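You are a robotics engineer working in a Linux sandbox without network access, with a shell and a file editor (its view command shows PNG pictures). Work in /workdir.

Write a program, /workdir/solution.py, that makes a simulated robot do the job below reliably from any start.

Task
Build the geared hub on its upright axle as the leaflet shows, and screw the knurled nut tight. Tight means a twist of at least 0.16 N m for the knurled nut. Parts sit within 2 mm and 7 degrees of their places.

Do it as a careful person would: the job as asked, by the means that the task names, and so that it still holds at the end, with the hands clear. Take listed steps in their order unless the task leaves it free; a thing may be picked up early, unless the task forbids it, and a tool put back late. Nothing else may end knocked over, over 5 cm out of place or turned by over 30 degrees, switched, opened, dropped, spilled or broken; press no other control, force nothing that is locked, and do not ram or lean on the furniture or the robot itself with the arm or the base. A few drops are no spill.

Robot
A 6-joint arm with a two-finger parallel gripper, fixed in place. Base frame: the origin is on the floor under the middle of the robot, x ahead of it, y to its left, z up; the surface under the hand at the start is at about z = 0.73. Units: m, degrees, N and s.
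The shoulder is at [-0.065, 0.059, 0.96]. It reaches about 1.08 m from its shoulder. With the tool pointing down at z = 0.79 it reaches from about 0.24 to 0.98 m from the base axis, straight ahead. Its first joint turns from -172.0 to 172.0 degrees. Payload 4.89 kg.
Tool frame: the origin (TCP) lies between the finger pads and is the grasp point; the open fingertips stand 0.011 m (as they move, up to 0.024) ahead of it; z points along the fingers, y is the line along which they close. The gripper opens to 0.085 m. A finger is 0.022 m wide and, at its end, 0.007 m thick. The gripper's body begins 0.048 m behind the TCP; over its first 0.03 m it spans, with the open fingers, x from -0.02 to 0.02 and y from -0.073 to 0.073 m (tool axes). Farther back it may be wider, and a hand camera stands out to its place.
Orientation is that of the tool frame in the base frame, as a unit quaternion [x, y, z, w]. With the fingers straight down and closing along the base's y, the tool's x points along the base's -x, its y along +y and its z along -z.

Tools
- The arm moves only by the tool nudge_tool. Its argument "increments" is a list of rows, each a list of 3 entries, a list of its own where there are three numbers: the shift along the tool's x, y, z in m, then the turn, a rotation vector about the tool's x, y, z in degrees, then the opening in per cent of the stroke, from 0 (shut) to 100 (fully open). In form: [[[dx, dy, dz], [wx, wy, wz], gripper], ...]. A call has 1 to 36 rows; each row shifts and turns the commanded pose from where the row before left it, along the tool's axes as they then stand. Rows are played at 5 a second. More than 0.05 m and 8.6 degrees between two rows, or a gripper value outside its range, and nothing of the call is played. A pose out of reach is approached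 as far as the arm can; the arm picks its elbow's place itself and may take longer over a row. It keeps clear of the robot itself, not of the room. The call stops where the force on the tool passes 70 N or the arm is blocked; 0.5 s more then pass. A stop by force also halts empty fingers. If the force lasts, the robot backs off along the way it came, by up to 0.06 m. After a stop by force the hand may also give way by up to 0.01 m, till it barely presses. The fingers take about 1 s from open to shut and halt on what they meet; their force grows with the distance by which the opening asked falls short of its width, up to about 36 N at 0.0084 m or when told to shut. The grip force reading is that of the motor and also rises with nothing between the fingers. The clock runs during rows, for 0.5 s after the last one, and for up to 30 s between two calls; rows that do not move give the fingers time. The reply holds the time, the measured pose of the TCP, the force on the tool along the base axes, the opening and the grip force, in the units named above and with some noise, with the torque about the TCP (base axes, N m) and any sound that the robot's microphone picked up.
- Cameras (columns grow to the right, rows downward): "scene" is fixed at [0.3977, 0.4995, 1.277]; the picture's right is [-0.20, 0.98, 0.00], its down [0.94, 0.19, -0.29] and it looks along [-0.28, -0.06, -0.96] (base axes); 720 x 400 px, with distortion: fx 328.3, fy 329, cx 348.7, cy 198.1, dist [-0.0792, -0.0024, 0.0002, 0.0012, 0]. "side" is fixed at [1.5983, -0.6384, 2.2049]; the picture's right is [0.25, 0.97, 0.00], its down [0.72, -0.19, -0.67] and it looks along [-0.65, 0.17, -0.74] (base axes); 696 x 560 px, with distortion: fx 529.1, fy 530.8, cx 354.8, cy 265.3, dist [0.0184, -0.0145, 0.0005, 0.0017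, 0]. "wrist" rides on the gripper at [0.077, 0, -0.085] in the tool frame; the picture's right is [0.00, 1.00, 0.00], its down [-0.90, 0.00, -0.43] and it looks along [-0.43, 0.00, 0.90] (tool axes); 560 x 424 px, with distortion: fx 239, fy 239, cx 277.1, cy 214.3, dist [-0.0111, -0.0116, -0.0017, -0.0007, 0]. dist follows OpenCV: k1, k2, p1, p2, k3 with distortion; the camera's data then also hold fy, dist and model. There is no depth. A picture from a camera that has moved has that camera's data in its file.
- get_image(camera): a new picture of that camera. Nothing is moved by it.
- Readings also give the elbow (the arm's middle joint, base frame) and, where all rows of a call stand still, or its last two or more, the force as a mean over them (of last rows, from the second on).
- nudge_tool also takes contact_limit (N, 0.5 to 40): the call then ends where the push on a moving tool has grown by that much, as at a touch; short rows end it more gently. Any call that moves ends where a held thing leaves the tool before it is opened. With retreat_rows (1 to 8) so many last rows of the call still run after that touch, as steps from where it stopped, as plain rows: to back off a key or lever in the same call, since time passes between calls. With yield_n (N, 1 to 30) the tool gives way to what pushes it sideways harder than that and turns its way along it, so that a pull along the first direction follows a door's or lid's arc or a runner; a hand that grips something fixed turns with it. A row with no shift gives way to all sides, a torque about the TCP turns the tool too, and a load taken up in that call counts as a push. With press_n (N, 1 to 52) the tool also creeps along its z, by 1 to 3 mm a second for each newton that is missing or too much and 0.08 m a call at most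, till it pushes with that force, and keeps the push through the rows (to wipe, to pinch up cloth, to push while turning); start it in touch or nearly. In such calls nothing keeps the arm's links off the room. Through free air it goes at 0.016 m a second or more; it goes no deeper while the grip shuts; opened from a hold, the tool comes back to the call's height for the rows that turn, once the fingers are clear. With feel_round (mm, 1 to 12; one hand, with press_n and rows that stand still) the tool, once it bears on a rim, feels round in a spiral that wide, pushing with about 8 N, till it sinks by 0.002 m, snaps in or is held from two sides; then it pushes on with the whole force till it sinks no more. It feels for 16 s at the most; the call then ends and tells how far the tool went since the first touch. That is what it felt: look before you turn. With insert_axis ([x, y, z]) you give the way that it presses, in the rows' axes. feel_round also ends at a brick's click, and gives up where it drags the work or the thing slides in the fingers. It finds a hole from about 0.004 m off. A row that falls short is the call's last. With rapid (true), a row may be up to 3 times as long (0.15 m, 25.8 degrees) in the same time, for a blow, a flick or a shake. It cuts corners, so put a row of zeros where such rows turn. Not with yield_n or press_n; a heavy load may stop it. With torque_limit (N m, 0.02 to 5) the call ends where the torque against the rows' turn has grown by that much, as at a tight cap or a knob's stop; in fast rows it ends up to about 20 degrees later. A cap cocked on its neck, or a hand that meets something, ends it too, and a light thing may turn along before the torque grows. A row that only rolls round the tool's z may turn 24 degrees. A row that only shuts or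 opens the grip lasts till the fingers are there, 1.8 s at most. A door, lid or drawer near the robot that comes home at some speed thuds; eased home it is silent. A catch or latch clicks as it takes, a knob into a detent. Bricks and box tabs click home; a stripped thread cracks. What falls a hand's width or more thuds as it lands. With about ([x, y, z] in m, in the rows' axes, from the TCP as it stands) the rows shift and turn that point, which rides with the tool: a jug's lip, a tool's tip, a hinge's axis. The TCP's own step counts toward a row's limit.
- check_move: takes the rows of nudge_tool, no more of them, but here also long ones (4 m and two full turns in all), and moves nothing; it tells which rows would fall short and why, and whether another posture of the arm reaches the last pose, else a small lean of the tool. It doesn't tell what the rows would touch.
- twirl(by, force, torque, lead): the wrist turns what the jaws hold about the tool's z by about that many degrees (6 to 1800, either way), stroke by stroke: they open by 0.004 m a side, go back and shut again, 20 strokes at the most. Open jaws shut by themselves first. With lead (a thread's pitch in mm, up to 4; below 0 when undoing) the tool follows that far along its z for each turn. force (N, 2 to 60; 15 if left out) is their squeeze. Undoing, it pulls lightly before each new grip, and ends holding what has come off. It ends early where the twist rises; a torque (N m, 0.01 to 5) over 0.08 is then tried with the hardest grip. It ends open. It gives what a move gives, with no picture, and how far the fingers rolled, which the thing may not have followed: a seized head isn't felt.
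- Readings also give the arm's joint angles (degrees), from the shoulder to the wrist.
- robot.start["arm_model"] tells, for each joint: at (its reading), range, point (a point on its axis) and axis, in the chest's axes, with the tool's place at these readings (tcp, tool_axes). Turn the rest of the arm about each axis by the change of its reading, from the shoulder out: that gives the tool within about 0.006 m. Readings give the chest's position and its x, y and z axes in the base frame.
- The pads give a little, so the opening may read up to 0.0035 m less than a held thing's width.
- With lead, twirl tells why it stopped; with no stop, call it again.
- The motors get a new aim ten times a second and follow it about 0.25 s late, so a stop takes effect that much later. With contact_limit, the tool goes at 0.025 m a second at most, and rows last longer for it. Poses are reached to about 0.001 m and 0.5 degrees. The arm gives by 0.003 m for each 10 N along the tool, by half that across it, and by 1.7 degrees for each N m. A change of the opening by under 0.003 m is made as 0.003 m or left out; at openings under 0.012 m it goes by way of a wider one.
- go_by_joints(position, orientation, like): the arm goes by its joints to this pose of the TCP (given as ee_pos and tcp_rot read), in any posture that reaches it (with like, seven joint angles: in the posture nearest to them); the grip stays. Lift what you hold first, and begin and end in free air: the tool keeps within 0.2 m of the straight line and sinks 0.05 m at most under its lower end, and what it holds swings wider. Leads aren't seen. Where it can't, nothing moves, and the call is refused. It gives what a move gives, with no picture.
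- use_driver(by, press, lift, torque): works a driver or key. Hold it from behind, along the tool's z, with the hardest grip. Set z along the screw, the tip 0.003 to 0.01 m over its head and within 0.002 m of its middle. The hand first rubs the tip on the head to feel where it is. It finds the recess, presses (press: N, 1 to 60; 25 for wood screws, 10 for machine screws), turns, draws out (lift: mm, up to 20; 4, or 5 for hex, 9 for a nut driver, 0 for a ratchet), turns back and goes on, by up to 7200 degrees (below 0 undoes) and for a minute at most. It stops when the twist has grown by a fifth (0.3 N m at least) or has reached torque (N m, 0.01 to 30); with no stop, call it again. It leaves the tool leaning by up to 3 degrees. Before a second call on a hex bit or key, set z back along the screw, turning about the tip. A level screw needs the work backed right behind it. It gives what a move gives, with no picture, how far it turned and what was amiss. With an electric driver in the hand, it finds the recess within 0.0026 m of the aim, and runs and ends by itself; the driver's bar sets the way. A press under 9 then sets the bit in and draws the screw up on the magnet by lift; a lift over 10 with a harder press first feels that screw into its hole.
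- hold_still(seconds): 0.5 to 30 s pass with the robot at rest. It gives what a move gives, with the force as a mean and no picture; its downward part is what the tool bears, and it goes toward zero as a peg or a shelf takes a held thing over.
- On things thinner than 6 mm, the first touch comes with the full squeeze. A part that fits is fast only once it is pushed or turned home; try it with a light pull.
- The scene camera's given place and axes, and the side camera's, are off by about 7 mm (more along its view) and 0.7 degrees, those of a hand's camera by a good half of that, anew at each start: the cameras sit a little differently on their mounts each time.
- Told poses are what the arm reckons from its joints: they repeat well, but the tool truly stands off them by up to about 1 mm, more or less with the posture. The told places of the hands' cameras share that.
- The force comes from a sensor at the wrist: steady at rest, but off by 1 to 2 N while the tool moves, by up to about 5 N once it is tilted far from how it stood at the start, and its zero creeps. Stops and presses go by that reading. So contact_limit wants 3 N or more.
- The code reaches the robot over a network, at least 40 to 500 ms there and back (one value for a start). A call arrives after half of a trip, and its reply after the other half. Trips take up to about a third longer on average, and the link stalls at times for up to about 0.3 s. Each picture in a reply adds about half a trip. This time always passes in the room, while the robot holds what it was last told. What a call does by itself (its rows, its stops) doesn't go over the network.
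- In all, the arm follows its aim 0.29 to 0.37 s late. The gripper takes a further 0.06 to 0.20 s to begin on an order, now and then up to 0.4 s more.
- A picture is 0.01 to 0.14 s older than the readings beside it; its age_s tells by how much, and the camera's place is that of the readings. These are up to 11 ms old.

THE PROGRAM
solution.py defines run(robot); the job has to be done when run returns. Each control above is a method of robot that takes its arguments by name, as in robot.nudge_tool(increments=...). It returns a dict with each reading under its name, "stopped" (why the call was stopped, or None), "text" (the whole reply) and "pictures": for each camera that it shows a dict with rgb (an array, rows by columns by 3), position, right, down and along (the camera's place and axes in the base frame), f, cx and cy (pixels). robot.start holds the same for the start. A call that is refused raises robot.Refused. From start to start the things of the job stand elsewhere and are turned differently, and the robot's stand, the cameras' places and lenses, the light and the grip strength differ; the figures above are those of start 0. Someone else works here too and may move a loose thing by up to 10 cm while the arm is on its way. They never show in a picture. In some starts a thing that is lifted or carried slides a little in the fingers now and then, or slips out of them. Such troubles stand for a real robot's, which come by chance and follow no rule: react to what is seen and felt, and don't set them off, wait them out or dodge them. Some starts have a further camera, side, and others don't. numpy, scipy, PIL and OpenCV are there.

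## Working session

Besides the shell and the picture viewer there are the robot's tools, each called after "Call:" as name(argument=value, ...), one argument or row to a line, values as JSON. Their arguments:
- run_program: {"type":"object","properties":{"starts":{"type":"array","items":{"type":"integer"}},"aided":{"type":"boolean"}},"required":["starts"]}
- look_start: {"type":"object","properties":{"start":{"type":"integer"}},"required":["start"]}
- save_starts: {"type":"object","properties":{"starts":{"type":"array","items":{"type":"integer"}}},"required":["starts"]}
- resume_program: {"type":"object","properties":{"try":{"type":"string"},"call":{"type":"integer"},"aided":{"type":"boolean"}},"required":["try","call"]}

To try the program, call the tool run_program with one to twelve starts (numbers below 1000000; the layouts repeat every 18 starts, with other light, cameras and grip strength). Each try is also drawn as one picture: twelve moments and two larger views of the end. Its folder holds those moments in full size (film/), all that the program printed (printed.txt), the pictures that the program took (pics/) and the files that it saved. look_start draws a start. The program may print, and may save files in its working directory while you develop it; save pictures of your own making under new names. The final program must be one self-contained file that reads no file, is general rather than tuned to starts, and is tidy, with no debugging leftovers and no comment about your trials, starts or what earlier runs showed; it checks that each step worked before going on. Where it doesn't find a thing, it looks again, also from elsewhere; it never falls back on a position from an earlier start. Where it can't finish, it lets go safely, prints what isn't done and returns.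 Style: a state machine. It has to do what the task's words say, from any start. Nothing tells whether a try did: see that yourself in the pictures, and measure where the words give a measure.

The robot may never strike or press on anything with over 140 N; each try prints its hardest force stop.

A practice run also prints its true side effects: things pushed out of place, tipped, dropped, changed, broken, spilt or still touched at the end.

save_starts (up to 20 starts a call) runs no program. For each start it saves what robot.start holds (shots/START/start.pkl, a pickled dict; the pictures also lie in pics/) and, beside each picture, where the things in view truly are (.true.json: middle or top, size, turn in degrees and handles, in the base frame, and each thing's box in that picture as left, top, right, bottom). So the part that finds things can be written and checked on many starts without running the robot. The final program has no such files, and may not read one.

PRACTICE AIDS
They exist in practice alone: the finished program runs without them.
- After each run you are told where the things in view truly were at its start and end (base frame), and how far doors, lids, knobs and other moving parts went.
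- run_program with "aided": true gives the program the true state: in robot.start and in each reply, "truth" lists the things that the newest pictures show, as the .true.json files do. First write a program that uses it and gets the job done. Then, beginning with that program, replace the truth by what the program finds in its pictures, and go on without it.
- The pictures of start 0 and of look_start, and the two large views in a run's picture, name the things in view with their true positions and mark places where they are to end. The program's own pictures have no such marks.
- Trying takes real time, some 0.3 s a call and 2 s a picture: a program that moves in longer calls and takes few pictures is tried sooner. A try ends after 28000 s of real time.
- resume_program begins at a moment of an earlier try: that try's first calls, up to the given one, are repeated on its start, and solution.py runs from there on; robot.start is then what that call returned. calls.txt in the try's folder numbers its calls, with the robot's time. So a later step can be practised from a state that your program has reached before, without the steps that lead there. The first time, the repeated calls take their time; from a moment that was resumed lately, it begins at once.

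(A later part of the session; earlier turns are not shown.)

```bash
cd /workdir && cat src/e_search.py
```

```text
# ---------------------------------------------------------------------------- finding parts

# warmth and blush against the board's wood, with their spreads
COLOURS = {"steel": (-0.47, 0.07, 0.17, 0.07), "brass": (0.48, -0.17, 0.3, 0.08),
           "blue": (-1.15, 0.15, 0.3, 0.1), "red": (0.1, 0.32, 0.35, 0.1)}
STAND_TOP = 8.0
WORK_AREA = vec(-445, -215), vec(500, 165)
SIGHT, CLOSE = 340.0, 205.0


@dataclass(eq=False)
class Part:
    kind: Kind
    pose: Pose
    score: float = 0.0


def grid(low, high, step):
    xs, ys = (np.arange(a, b + 1e-6, step) for a, b in zip(low[:2], high[:2]))
    return np.stack(np.meshgrid(xs, ys, [0.0]), -1).reshape(-1, 3)


def colour_map(view, name):
    """How well each pixel near an edge matches one of the parts' colours."""
    if name not in view.matches:
        pixels = view.project(grid(BOARD_MIDDLE - BOARD_HALF, BOARD_MIDDLE + BOARD_HALF, 12))
        board = view.sample(view.colour, pixels)[view.shows(pixels)]
        wood = np.median(np.r_[board[board[:, 1] > 0.3], [[5, 0.56, -0.08]] * 9], 0)
        off = (view.colour[..., 1:] - wood[1:] - COLOURS[name][:2]) / COLOURS[name][2:]
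        match = 1 / (1 + (off ** 2).sum(-1) ** 2 / 4)
        if name == "brass":
            match = np.maximum(match, 0.7 * np.clip(8 * (view.colour[..., 0] - wood[0] - 0.1), 0, 1))
        busy = cv2.dilate(cv2.blur(view.tensor[..., 2], (3, 3)), np.ones((17, 17))) > 0.03 ** 2
        view.matches[name] = (match * busy).astype("f4")
    return view.matches[name]


def mean_over(views, poses, measure):
    """Mean over all views of measure(poses, view), which gives values and their weights."""
    total, count = np.zeros((2, len(poses.p)))
    lying = poses.lean > 75
    for view in views:
        sight = view.camera.p - poses.p
        facing = lying | ((unit(sight) * poses.axis).sum(1) > 0.45)
        near = np.flatnonzero(facing & (length(sight) < SIGHT))
        near = near[view.shows(view.project(poses.p[near]))]
        for first in range(0, len(near), 2000):
            batch = near[first:first + 2000]
            value, weight = measure(poses[batch], view)
            total[batch] += value * weight
            count[batch] += weight
    return total / np.maximum(count + 0.03, 0.35)


def pin_contrast(poses, view):
    """How clearly a lying pin, or the top of a standing one, differs from what lies all round it."""
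    sight, lying = unit(view.camera.p - poses.p), (poses.lean > 75)[:, None]
    across = unit(np.cross(poses.axis, sight))
    along = np.where(lying, poses.axis, np.cross(sight, across))
    middle, half = poses.p + ~lying * PIN.height / 2 * UP, lying * (PIN.height / 2 - PIN.radius)
    core = np.stack([middle + share * half * along for share in (-1, -0.3, 0.3, 1)])
    inside, left, right, ends = (view.sample(view.colour, view.project(points)) for points in
                                 (core, core - 5 * across, core + 5 * across, core[::3] + [-5 * along, 5 * along]))
    steps = [length(left - inside).mean(0), length(right - inside).mean(0), *length(ends - inside[::3])]
    return np.minimum(np.min(steps, 0) / 0.35, 1)


def colour_evidence(kind, poses, views):
    face = kind.circle(*kind.face, 6)
    core = np.linspace(-0.3, 0.3, 6)[:, None] * kind.height * UP

    def measure(some, view):
        lying = (some.lean > 75)[:, None, None]
        pixels = view.project(some.placed(np.where(lying, core, face) if lying.any() else face))
        seen = view.shows(pixels)
        match = view.sample(colour_map(view, kind.colour), pixels) * seen
        share = match.sum(1) / (seen.sum(1) + 1e-6)
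        return share * pin_contrast(some, view) if kind is PIN else share, seen.mean(1)

    return mean_over(views, poses, measure)


def gear_signs(poses, view):
    """How clearly a standing gear shows its dark bore, or a lying one the stripes of its teeth."""
    bore, face = (view.sample(view.colour, view.project(poses.placed(GEAR.circle(radius, 0, 6))))[..., 0]
                  for radius in (1.4, 4.2))
    dark = np.clip((face.min(1) - bore.max(1)) / 0.6, 0, 1)
    across = unit(np.cross(poses.axis, view.camera.p - poses.p))
    facing = Pose(poses.p, np.stack([np.cross(across, poses.axis), across, poses.axis], -1))
    teeth = facing.placed(vec(*[8 * heading(a) + z * UP for a in range(-45, 46, 10) for z in (-3.5, 0, 3.5)]))
    stripes = view.agreement(*view.edge(teeth, poses.axis[:, None] + 0 * teeth)).mean(1)
    return np.where(poses.lean > 75, stripes, dark)


def edge_evidence(kind, poses, views, marked=False, stride=1):
    """Share of the model's edges that show; less where they run one way or lie on one side."""
    def measure(some, view):
        pixels, normals, visible = kind.edges(some, view, marked, stride)
        seen = visible & view.shows(pixels)
        along = seen * view.agreement(pixels, normals)
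        count, lying = seen.sum(1) + 1e-6, some.lean > 75
        outward = (normals @ [1, 1j]) * np.sign(((pixels - view.project(some.p)[:, None]) * normals).sum(2))
        one_way = abs((along * outward ** 2).sum(1))
        one_side = abs(((along - seen * (along.sum(1) / count)[:, None]) * outward).sum(1))
        share = (along.sum(1) - np.where(lying | (kind is PIN), one_side * (kind is not GEAR), 0.5 * one_way)) / count
        if kind is GEAR:
            close = lying | (length(view.camera.p - some.p) < CLOSE)
            share[close] = (share[close] + gear_signs(some[close], view)) / 2
        return share, seen.mean(1)

    return mean_over(views, poses, measure)


def evidence(kind, poses, views, marked=False):
    """From 0 to 1: how well the views bear out this kind of part at each pose."""
    return edge_evidence(kind, poses, views, marked) * np.sqrt(colour_evidence(kind, poses, views))


def resting_poses(kind, low, high, step):
    """The ways it can rest in an area: flat, on a stand, against a step, or on its side."""
    places = grid(low, high, step)
    places[:, 2] = ground(places)
    upright = np.broadcast_to(np.eye(3), (len(places), 3, 3))
    poses = [Pose(places + (lift + kind.height / 2) * UP, upright)
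             for lift in ([0, STAND_TOP] if kind.on_stand else [0])]
    if kind.name == PIN.name:
        return poses
    centres, axes = [], []
    for middle, half, floor, rise in ((BOARD_MIDDLE, BOARD_HALF, BENCH, -BENCH), (0, BASE_HALF, 0, BASE_TOP)):
        for out in heading(np.arange(0, 360, 90)):
            along = np.cross(UP, out)
            span = abs(along[:2]) @ half
            edge = np.r_[middle + out[:2] * half, floor] + np.arange(-span, span, step)[:, None] * along
            for lean in np.arange(12, 70, 3 * step):
                R, (cos, sin, _) = rotation(lean * along), heading(lean)
                foot = min(rise * cos / sin, 2 * kind.radius * cos) * out
                centres.append(edge + foot + R @ (kind.height / 2 * UP - kind.radius * out))
                axes.append(np.broadcast_to(R, (len(edge), 3, 3)))
    leaning = Pose(np.concatenate(centres), np.concatenate(axes))
    poses.append(leaning[((leaning.p[:, :2] > low[:2]) & (leaning.p[:, :2] < high[:2])).all(1)])
    return poses


def lying_poses(kind, views, low, high, step):
    places = grid(low, high, step)
    places[:, 2] = ground(places) + kind.width / 2

    def measure(some, view):
        pixels = view.project(some.p[:, None])
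        return view.sample(colour_map(view, kind.colour), pixels)[:, 0], 1.0

    places = places[mean_over(views, Pose(places, np.broadcast_to(np.eye(3), (len(places), 3, 3))), measure) > 0.5]
    axes = rotation(90 * heading(np.arange(0, 180, 12)))
    return Pose(np.repeat(places, len(axes), 0), np.tile(axes, (len(places), 1, 1)))


def climb(kind, pose, views, spread):
    """The pose nearby with the best evidence; spread holds three shifts and three turns."""
    dice = np.random.default_rng(0)
    for scale in (1.0, 0.6, 0.35, 0.2):
        steps = dice.normal(size=(120, 6)) * spread * scale
        steps[0] = 0
        poses = Pose(pose.p + steps[:, :3], rotation(steps[:, 3:]) @ pose.R)
        scores = evidence(kind, poses, views)
        pose = poses[scores.argmax()]
    return Part(kind, pose, scores.max())


def freedom(pose):
    """The shifts and turns that its way of resting leaves open."""
    if pose.lean < 1:
        return vec(1, 1, 0, 0, 0, 0)
    return vec(1, 1, 0, 0, 0, 4) if pose.lean > 89 else vec(1, 1, 0.8, 3.5, 3.5, 0)


def tumbled_poses(kind, low, high, post, count=60000):
    """Random poses in an area that lean on a post, lie on it or hang round it."""
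    middle, (radius, top), dice = vec(*post[:2]), post[2:], np.random.default_rng(0)
    box = np.clip(middle + (radius + kind.radius) * vec([-1], [1]), low[:2], high[:2])
    places = dice.uniform(*box, (count * (box[0] < box[1]).all(), 2))
    ways, shares, feet = dice.uniform([0, 0, -10], [360, 1, top + 1], (len(places), 3)).T
    leans = 50 * np.sqrt(shares)
    heights = np.maximum(feet, ground(places)) + heading(leans) @ [kind.height / 2, kind.radius, 0]
    return Pose(np.c_[places, heights], rotation(leans[:, None] * heading(ways)))


def best_of(kind, poses, views, number, spacing):
    """The likeliest of these poses, some way apart, each moved to where the evidence is best."""
    colours = colour_evidence(kind, poses, views)
    poses, colours = poses[colours > 0.4], colours[colours > 0.4]
    scores = edge_evidence(kind, poses, views, stride=1 + kind.plain // 40) * np.sqrt(colours)
    found = []
    while len(found) < number and len(scores) and scores.max() > 0.55 * kind.sure:
        pose = poses[scores.argmax()]
        scores[length(poses.p - pose.p) < spacing] = 0
        found.append(climb(kind, pose, views, freedom(pose)))
        found[-1].score -= 0.06 * (pose.lean > 1)
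    return found


def masked(views, parts):
    """Copies of the views with these parts taken out."""
    views = [copy.copy(view) for view in views]
    for view in views:
        near = [part for part in parts if length(part.pose.p - view.camera.p) < SIGHT + 90]
        view.hide(part.pose.placed(part.kind.body) for part in near)
    return views


def candidates(kind, views, area, step, number, taken=()):
    """The likeliest resting places of a kind in an area, leaving out those already taken."""
    views, sets = masked(views, taken), resting_poses(kind, *area, step)
    if kind.rolls:
        sets.append(lying_poses(kind, views, *area, step))
    found = []
    for poses in sets:
        poses = poses[length(poses.p[:, :2]) > SUN_RADIUS + 3]
        for other in taken:
            poses = poses[length((poses.p - other.pose.p)[:, :2]) > other.kind.radius]
        found += best_of(kind, poses, views, number, kind.radius + 5)
    return found


def tumbled_candidates(kind, views, area, posts):
    """The likeliest poses in which a fall may have left it, on or against one of the posts."""
    found = []
    for post in posts:
        poses = tumbled_poses(kind, *area, post)
        for x, y, radius, top in (other for other in posts if other not in AXLE):
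            poses = poses[(length(poses.p[:, :2] - [x, y]) > radius) | (poses.p[:, 2] > top)]
        found += best_of(kind, poses, views, 4, 3.0)
    return [Part(kind, part.pose, part.score - 0.06) for part in found]


def overlap(a, b):
    return length((a.pose.p - b.pose.p)[:2]) < max(a.kind.radius, b.kind.radius, 5) + 4


def apart(parts):
    """The parts that don't overlap a likelier one, best first."""
    kept = []
    for part in sorted(parts, key=lambda part: -part.score):
        if not any(overlap(part, other) for other in kept):
            kept.append(part)
    return kept


def with_spin(kind, pose, views):
    """The pose turned about its axis, so that x points at one of its holes, arms or teeth."""
    if not kind.fold:
        return pose
    radius, plain, depth, sign = kind.pattern
    count = max(96, 6 * kind.fold)
    wave, total = np.exp(2j * np.pi * kind.fold * np.arange(count) / count), 0
    for view in views:
        rings = [view.project(pose.placed(kind.circle(r, depth, count))) for r in (radius, plain)]
        seen = view.shows(rings[0]) & view.shows(rings[1])
        if seen.any():
            odd = np.sqrt(length(view.sample(view.colour, rings[0]) - view.sample(view.colour, rings[1])))
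            total += sign * ((odd - odd[seen].mean()) * wave)[seen].sum()
    return Pose(pose.p, pose.R @ rotation(np.degrees(np.angle(total)) / kind.fold * UP))


def refine(kind, pose, views, spread):
    """The pose fitted to the edges. Spread holds how far it may be off: sideways, up, in lean, in yaw."""
    def moved(x):
        return Pose(pose.p + x[:3], rotation(x[3:]) @ pose.R)

    spread = np.add(spread, 1e-3)[[0, 0, 1, 2, 2, 3]]
    x, _ = fit_edges(views, lambda x, view: kind.edges(moved(x), view, True), spread, (2.5, 2.0, 1.5, 1.0))
    return moved(x)


def fitted(part, views):
    """The part with its spin found and its pose fitted to close views."""
    kind, pose = part.kind, with_spin(part.kind, part.pose, views)
    if pose.lean > 89:
        return Part(kind, refine(kind, pose, views, (1, 0.2, 0, 4)), part.score)
    free = refine(kind, pose, views, (2, 2, 12, 3))
    if pose.lean < 1 and free.lean < 16:
        pose = refine(kind, pose, views, (1, 0.2, 0.2, 3))
    else:
        pose = refine(kind, with_spin(kind, free, views), views, (1, 1, 6, 4))
    return Part(kind, pose, part.score)


def search_over(kind, seat, views):
    """The likeliest pose of a part that is on its seat or stuck somewhere above it."""
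    lifts = np.arange(-1, 1 if kind.count > 1 else kind.entry - kind.seat + 4, 0.5)
    kind = ON_AXLE.get(kind, kind)
    poses = Pose(seat.p + lifts[:, None] * UP, np.broadcast_to(np.eye(3), (len(lifts), 3, 3)))
    part = climb(kind, poses[evidence(kind, poses, views).argmax()], views, vec(0.5, 0.5, 0.5, 2, 2, 0))
    return Part(kind, refine(kind, with_spin(kind, part.pose, views), views, (0.3, 1, 3, 3)), part.score)


def carrier_spin(carrier, looks, views):
    """The direction of the cage, from what stands in each of its four places."""
    spins = bearing(carrier.R[:, 0]) + np.arange(-15, 15.1, 0.25)
    upright, total = np.broadcast_to(np.eye(3), (len(spins), 3, 3)), 0
    for slot, look in enumerate(looks):
        places = PLANET_ORBIT * heading(spins + 90 * (slot - 1)) + [*carrier.p[:2], look.seat + look.height / 2]
        total += edge_evidence(look, Pose(places, upright), views)
    weights = np.maximum(total - 0.75 * total.max(), 1e-9)
    return weights @ spins / weights.sum()


def slide_in_hand(kind, held, view):
    """How far a held part seems to have slid along the pads, and the evidence for that."""
    slides = np.arange(-7, 7.1, 0.25)
    poses = Pose(held.p + slides[:, None] * X, np.broadcast_to(held.R, (len(slides), 3, 3)))
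    scores = evidence(kind, view.tool @ poses, [view])
    best = (scores * (1 - 0.03 * abs(slides))).argmax()
    return slides[best], scores[best]
```

```bash
cd /workdir && cat src/f_arm.py src/g_plan.py
```

```text
# ---------------------------------------------------------------------------- the arm

ARM_SPAN, ARM_OFFSET, WRIST_LINK, HAND_LINK = 817.0, 134.0, 100.0, 242.0
MOST_ROWS, ROW_SHIFT, ROW_TURN = 36, 45.0, 8.0
TOUCH, PUSH_STEP, GIVE = 5.0, 2.5, 0.15


class Dropped(Exception):
    """The held part has left the fingers."""


class Blocked(Exception):
    """A move did not get to its end."""


class Arm:
    """Moves, readings and pictures, all in the frame of the fixture."""

    def __init__(self, robot):
        self.robot, self.reading = robot, robot.start
        self.site, self.mount = Pose(np.zeros(3)), CAMERA
        self.shoulder = 1e3 * np.add(robot.start["chest position"], robot.start["arm_model"]["point"][0])
        self.stroke, self.held_width = 100.0, None
        self.biases = []
        self.first_view = self.view_of(robot.start["pictures"]["wrist"])

    @property
    def tool(self):
        place = 1e3 * vec(*self.reading["ee_pos"]) + np.mean(self.biases, 0)
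        return self.site.inverse() @ Pose(place, Rotation.from_quat(self.reading["tcp_rot"]).as_matrix())

    @property
    def opening(self):
        return max(1e3 * self.reading["gripper_width"], 0.0)

    @property
    def force(self):
        return self.site.R.T @ self.reading["force"]

    def look(self):
        self.follow([self.tool])
        return self.view_of(self.robot.get_image(camera="wrist")["pictures"]["wrist"])

    def view_of(self, picture):
        """Also notes how far the told place of the tool differs from that of its camera."""
        axes = np.column_stack([picture["right"], picture["down"], picture["along"]])
        camera = Pose(1e3 * vec(*picture["position"]), Rotation.from_matrix(axes).as_matrix())
        tool = camera @ CAMERA.inverse()
        self.biases.append(tool.p - 1e3 * vec(*self.reading["ee_pos"]))
        return View(picture, self.site.inverse() @ tool, self.mount, self.opening)

    def scene_aim(self, height):
        """Where the scene camera's axis meets a level plane, in the robot's frame."""
        camera = self.robot.start["pictures"]["scene"]
        eye, along = 1e3 * vec(*camera["position"]), vec(*camera["along"])
        return eye + along * (height - eye[2]) / min(along[2], -0.05)

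    def posture(self, tool):
        """For a pose of the tool: the reach to spare, and the angles of the first and last joint."""
        tool = self.site @ tool
        wrist = tool.p - HAND_LINK * tool.axis - self.shoulder
        swing = bearing(wrist) - np.degrees(np.arcsin(min(ARM_OFFSET / length(wrist[:2]), 1)))
        across = heading(swing + 90)
        outward = unit(np.cross(tool.axis, across))
        spare = ARM_SPAN - length(wrist - ARM_OFFSET * across - WRIST_LINK * outward)
        return spare, swing, np.degrees(np.arctan2(-outward @ tool.R[:, 1], -outward @ tool.R[:, 0]))

    def reaches(self, tool):
        spare, _, roll = self.posture(tool)
        return spare > 9 and abs(roll) < 170

    def within_reach(self, tool):
        """The pose, drawn towards the robot if the arm is too short for it."""
        home = (self.site.inverse() @ Pose(self.shoulder)).p
        for _ in range(60):
            if self.posture(tool)[0] < 10:
                tool = Pose(tool.p + 4 * unit((home - tool.p) * [1, 1, 0]), tool.R)
        return tool

    def line(self, start, goal, step=ROW_SHIFT):
        """Poses from start to goal, a row apart, turning the way that the last joint can."""
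        ends = []
        for pose in (start, goal):
            yaw, tilt = yaw_and_tilt(pose.R)
            ahead = self.posture(pose)[1] - bearing(self.site.R[:, 0])
            ends.append(np.r_[pose.p, ahead + wrap(yaw - ahead), tilt])
        change = ends[1] - ends[0]
        rows = max(length(change[:3]) / step, length(change[3:]) / ROW_TURN, 1)
        path = np.linspace(*ends, int(np.ceil(rows)) + 1)[1:]
        return [Pose(row[:3], pointing(*row[3:])) for row in path]

    def follow(self, poses, **limits):
        """Plays the poses as rows. True if all were played, False if a touch ended them."""
        while poses:
            rows = []
            for last, pose in zip([self.tool] + poses, poses[:MOST_ROWS]):
                step = last.inverse() @ pose
                turn = Rotation.from_matrix(step.R).as_rotvec(degrees=True)
                rows.append([(step.p / 1e3).tolist(), turn.tolist(), self.stroke])
            self.reading = self.robot.nudge_tool(increments=rows, **limits)
            self.check_hold()
            stop = self.reading["stopped"]
            if not stop:
                poses = poses[MOST_ROWS:]
            elif "left the tool" in stop:
                nearest = np.argmin([length(pose.p - self.tool.p) for pose in poses[:MOST_ROWS]])
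                poses = [self.tool] * 3 + self.line(self.tool, poses[nearest]) + poses[nearest + 1:]
            elif limits:
                return False
            else:
                raise Blocked(stop)
        return True

    def check_hold(self):
        if self.held_width and self.opening < self.held_width - min(3.0, self.held_width / 2):
            self.held_width = None
            raise Dropped()

    def move(self, goal, step=ROW_SHIFT, **limits):
        return self.follow(self.line(self.tool, goal, step), **limits)

    def lift(self, by, step=15.0, **limits):
        """Moves straight up or down, leaving all else as it is."""
        start = self.tool
        return self.follow([start.raised(z) for z in np.linspace(0, by, 2 + int(abs(by) / step))[1:]], **limits)

    def sink_to(self, height, limit=TOUCH):
        """Goes straight down to a height, unless it meets something. True if it got there."""
        return self.lift(height - self.tool.p[2], 5.0, contact_limit=limit)

    def settle(self, goal):
        """Comes down on the goal in steps that each halve its sideways error. False at a touch."""
        free = self.move(goal.raised(9), 5.0, contact_limit=TOUCH)
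        for left in (3, 2, 1):
            tool, off = self.tool, goal.p - self.tool.p
            over = Pose(tool.p + off * [0.5, 0.5, 0] * (length(off[:2]) > 0.25), tool.R)
            free = free and self.follow([over.raised(off[2] / left / k) for k in (2, 1)], contact_limit=TOUCH)
        return free

    def set_opening(self, opening):
        self.held_width, self.stroke = None, float(np.clip(100 * opening / FULL_OPENING, 0, 100))
        self.follow([self.tool] * 2)

    def grip(self):
        self.set_opening(0)
        self.held_width = self.opening if self.opening > 2 else None

    def bear_down(self, height, most):
        """Pushes down in short steps that give way sideways, to a height or up to a force.

        Close above that height, two steps without headway end it too. It ends with the load taken off.
        """
        rest, opening, aim, levels = self.force, self.opening, self.tool.p, [np.inf] * 2
        while self.tool.p[2] > height and self.opening < opening + 4:
            load = self.force - rest
            levels.append(self.tool.p[2])
            stalled = levels[-3] - levels[-1] < 0.9 and levels[-1] < height + 3
            if stalled or load[2] > most or levels[-1] - aim[2] > most:
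                break
            step = np.r_[np.clip(GIVE * load[:2], -0.8, 0.8), -PUSH_STEP]
            self.follow([Pose(self.tool.p + step, self.tool.R)] * 3)
            aim = aim + step
        self.follow([Pose(2 * self.tool.p - aim, self.tool.R)] * 2)

    def twirl(self, **options):
        self.held_width = None
        self.reading = self.robot.twirl(**options)
        self.stroke = float(np.clip(100 * self.opening / FULL_OPENING, 0, 100))
        return self.reading["text"]


# ---------------------------------------------------------------------------- planning

WIDE_BERTH, TIGHT_BERTH = 14.0, 1.5
FACING_LEAFLET = 90.0
MOST_TILTS = -55.0, 40.0


def shortfall(points, posts, margin):
    """How far the points must rise to clear the fixture, its neighbours and the posts.

    Posts are upright cylinders: x, y, radius and top. Points may be a stack of sets.
    """
    x, y = points[..., 0], points[..., 1]
    leaflet = np.where(abs(x) < 300, np.minimum(2 * (y + margin - 148), 260), BENCH)
    neighbours = np.interp(margin - x, [455, 456, 477, 478, 560, 561], [BENCH, 30, 30, 115, 115, 400])
    top = np.maximum(ground(points, margin), np.maximum(leaflet, neighbours))
    for px, py, radius, height in posts:
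        top = np.where((x - px) ** 2 + (y - py) ** 2 < (radius + margin) ** 2, np.maximum(top, height), top)
    return (top + margin * 0.7 - points[..., 2]).max(-1)


def post_of(part):
    points = part.pose.placed(part.kind.body)
    return *part.pose.p[:2], length((points - part.pose.p)[:, :2]).max(), points[:, 2].max()


def level_tilt(kind, held):
    """The tilt of the hand at which the held part stands upright."""
    tilt = np.degrees(np.arctan2(-held.axis[0], -held.axis[2]))
    return wrap(tilt, 180) if kind.rolls else tilt


def grip_at(part, yaw, tilt, side, shift, hand, posts):
    """The deepest grip in this direction that clears all, and the length that the pads bite."""
    kind, pose = part.kind, part.pose
    axes, tip = pointing(yaw, tilt), fingertip(kind.width)
    anchor = pose.p + (kind.height / 2 - kind.depth) * pose.axis if pose.lean < 75 else pose.p - 3 * UP
    tool = Pose(anchor + shift * heading(yaw) - axes @ [side, 0, tip], axes)
    corners = (pose.inverse() @ tool).placed(vec((-PAD_HALF, 0, tip), (PAD_HALF, 0, tip)))
    too_deep = kind.height / 2 - corners[:, 2].min() - (kind.shoulder or np.inf) + 1
    tool = tool.raised(max(0, too_deep, shortfall(tool.placed(hand), posts, TIGHT_BERTH)))
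    line = (tool.inverse() @ pose).placed(np.linspace(-0.5, 0.5, 41)[:, None] * kind.height * UP)
    return tool, kind.height * ((abs(line[:, 0]) < PAD_HALF - 0.5) & (line[:, 2] < tip - 0.3)).mean()


def plan_grip(arm, part, posts, facing, for_axle):
    """The best pose of the tool for gripping a part, facing about this way, or None.

    For the axle, only the kind's own grip will do; else any from which it can be set upright.
    """
    kind, pose = part.kind, part.pose
    hand = np.r_[hand_points(kind.width), hand_points(kind.opening)]
    slender = kind.name == PIN.name
    posts = [post for post in posts if length(pose.p[:2] - post[:2]) < 300]
    if pose.lean < 8:
        yaws = bearing(pose.R[:, 0]) - kind.phase + np.arange(0, 360, kind.yaw_step)
        tilts, shifts = (-25, -12, 0, 12, 25), (-5, 0, 5)
    else:
        yaws = bearing(pose.axis) + vec(0, 180)
        tilts, shifts = np.arange(MOST_TILTS[0], MOST_TILTS[1], 5), np.arange(-12, 13, 2)
    best, lowest = None, np.inf
    for yaw, tilt, shift in itertools.product(yaws, *(([kind.tilt], [0]) if for_axle else (tilts, shifts))):
        side = kind.side if for_axle else np.clip(tilt / 4, -6, 6)
        tool, bite = grip_at(part, yaw, tilt, side, shift, hand, posts)
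        if bite < (1.1 if slender else 3.8) or not (arm.reaches(tool) and arm.reaches(tool.raised(35))):
            continue
        crowding = shortfall(tool.raised(kind.height).placed(hand), posts, 6.0)
        cost = abs(wrap(yaw - facing)) / 60 - min(bite, 7) + 0.2 * np.clip(crowding, 0, 10)
        if not for_axle:
            held = tool.inverse() @ pose
            needed = level_tilt(kind, held)
            upright = Pose(np.zeros(3), pointing(0, np.clip(needed, *MOST_TILTS)))
            askew = abs(needed - np.clip(needed, *MOST_TILTS))
            fall = (upright @ held).placed(kind.body)[:, 2].min() - upright.placed(hand)[:, 2].min()
            cost += (abs(tilt) + abs(needed)) / 25 + abs(shift) / 8 + askew * (1 if slender else 0.1)
            cost += 0.4 * max(0, fall + 3 * slender)
        if cost < lowest:
            best, lowest = tool, cost
    return best


def plan_setting(arm, kind, held, target, yaws, posts):
    """The pose of the tool that stands the held part on a target, facing the best of these ways."""
    needed = level_tilt(kind, held)
    hand, options = hand_points(kind.opening), []
    for order, yaw in enumerate(yaws):
        axes = pointing(yaw, np.clip(needed, *MOST_TILTS))
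        part = Pose(np.zeros(3), axes) @ held
        foot = part.p - part.axis * np.sign(part.axis[2]) * kind.height / 2
        foot[2] = part.placed(kind.body)[:, 2].min()
        tool = Pose(target - foot, axes)
        reached = arm.reaches(tool) and arm.reaches(tool.raised(AXLE_TOP + 25 - target[2]))
        crowding = max(0, shortfall(tool.raised(15).placed(hand), posts, WIDE_BERTH))
        options.append((order + crowding + 1e3 * (not reached), tool))
    return min(options, key=lambda option: option[0])[1]


def plan_view(arm, point, yaw, posts, distance=55.0):
    """A pose with the open hand over a point and the camera facing about this way."""
    hand, options = hand_points(FULL_OPENING), []
    for turn, tilt in itertools.product((0, -20, 20, -45, 45, -70, 70), (0, 15, 30)):
        axes = pointing(yaw + turn, tilt)
        tool = Pose(point - axes @ [0, 0, distance], axes)
        rise = max(0, shortfall(tool.placed(hand), posts, WIDE_BERTH))
        near = arm.within_reach(tool.raised(rise))
        cost = rise + 0.5 * abs(turn) + tilt + length((near.p - tool.p)[:2]) + 1e3 * (not arm.reaches(near))
        options.append((cost, near))
        if cost < 10:
            break
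    return min(options, key=lambda option: option[0])[1]


def plan_spot(arm, near, posts):
    """A roomy place on the board, well within reach."""
    places = grid(BOARD_MIDDLE - BOARD_HALF + 55, BOARD_MIDDLE + BOARD_HALF - [55, 90], 10)
    room = length(np.maximum(abs(places[:, :2]) - BASE_HALF, 0))
    for x, y, radius, top in posts:
        room = np.minimum(room, length(places[:, :2] - [x, y]) - radius - top / 3)
    spare = vec(*[arm.posture(Pose(place + 80 * UP, pointing(0)))[0] for place in places])
    cost = length(places - near) / 12 - np.minimum(room, 60) - np.minimum(spare, 70)
    return places[cost.argmin()]


def plan_route(arm, goal, points, posts, floor):
    """Rows that rise from the tool's pose, pass over all obstacles and come down on the goal."""
    start = arm.tool
    path = [start] + arm.line(start, goal, ROW_SHIFT * 0.75)
    placed = np.stack([pose.placed(points) for pose in path])
    rise = shortfall(placed, posts, WIDE_BERTH)
    if length((goal.p - start.p)[:2]) > 60:
        rise = np.maximum(rise, floor + 8 - placed[..., 2].min(-1))
    heights = vec(*[pose.p[2] for pose in path])
    distance = np.maximum(abs(np.subtract.outer(*[np.arange(len(path))] * 2)) - 1, 0)
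    safe = np.maximum(heights, (heights + rise - 22 * distance).max(1))
    over = [pose.raised(z - pose.p[2]) for pose, z in zip(path, safe)]
    over[1:-1] = [arm.within_reach(pose) for pose in over[1:-1]]
    corners = [start] + over[:1] * 2 * int(safe[0] > heights[0] + 3) + over[1:]
    corners += [over[-1]] * int(safe[-1] > heights[-1] + 3) + [goal]
    return [pose for a, b in zip(corners, corners[1:]) for pose in arm.line(a, b)]
```

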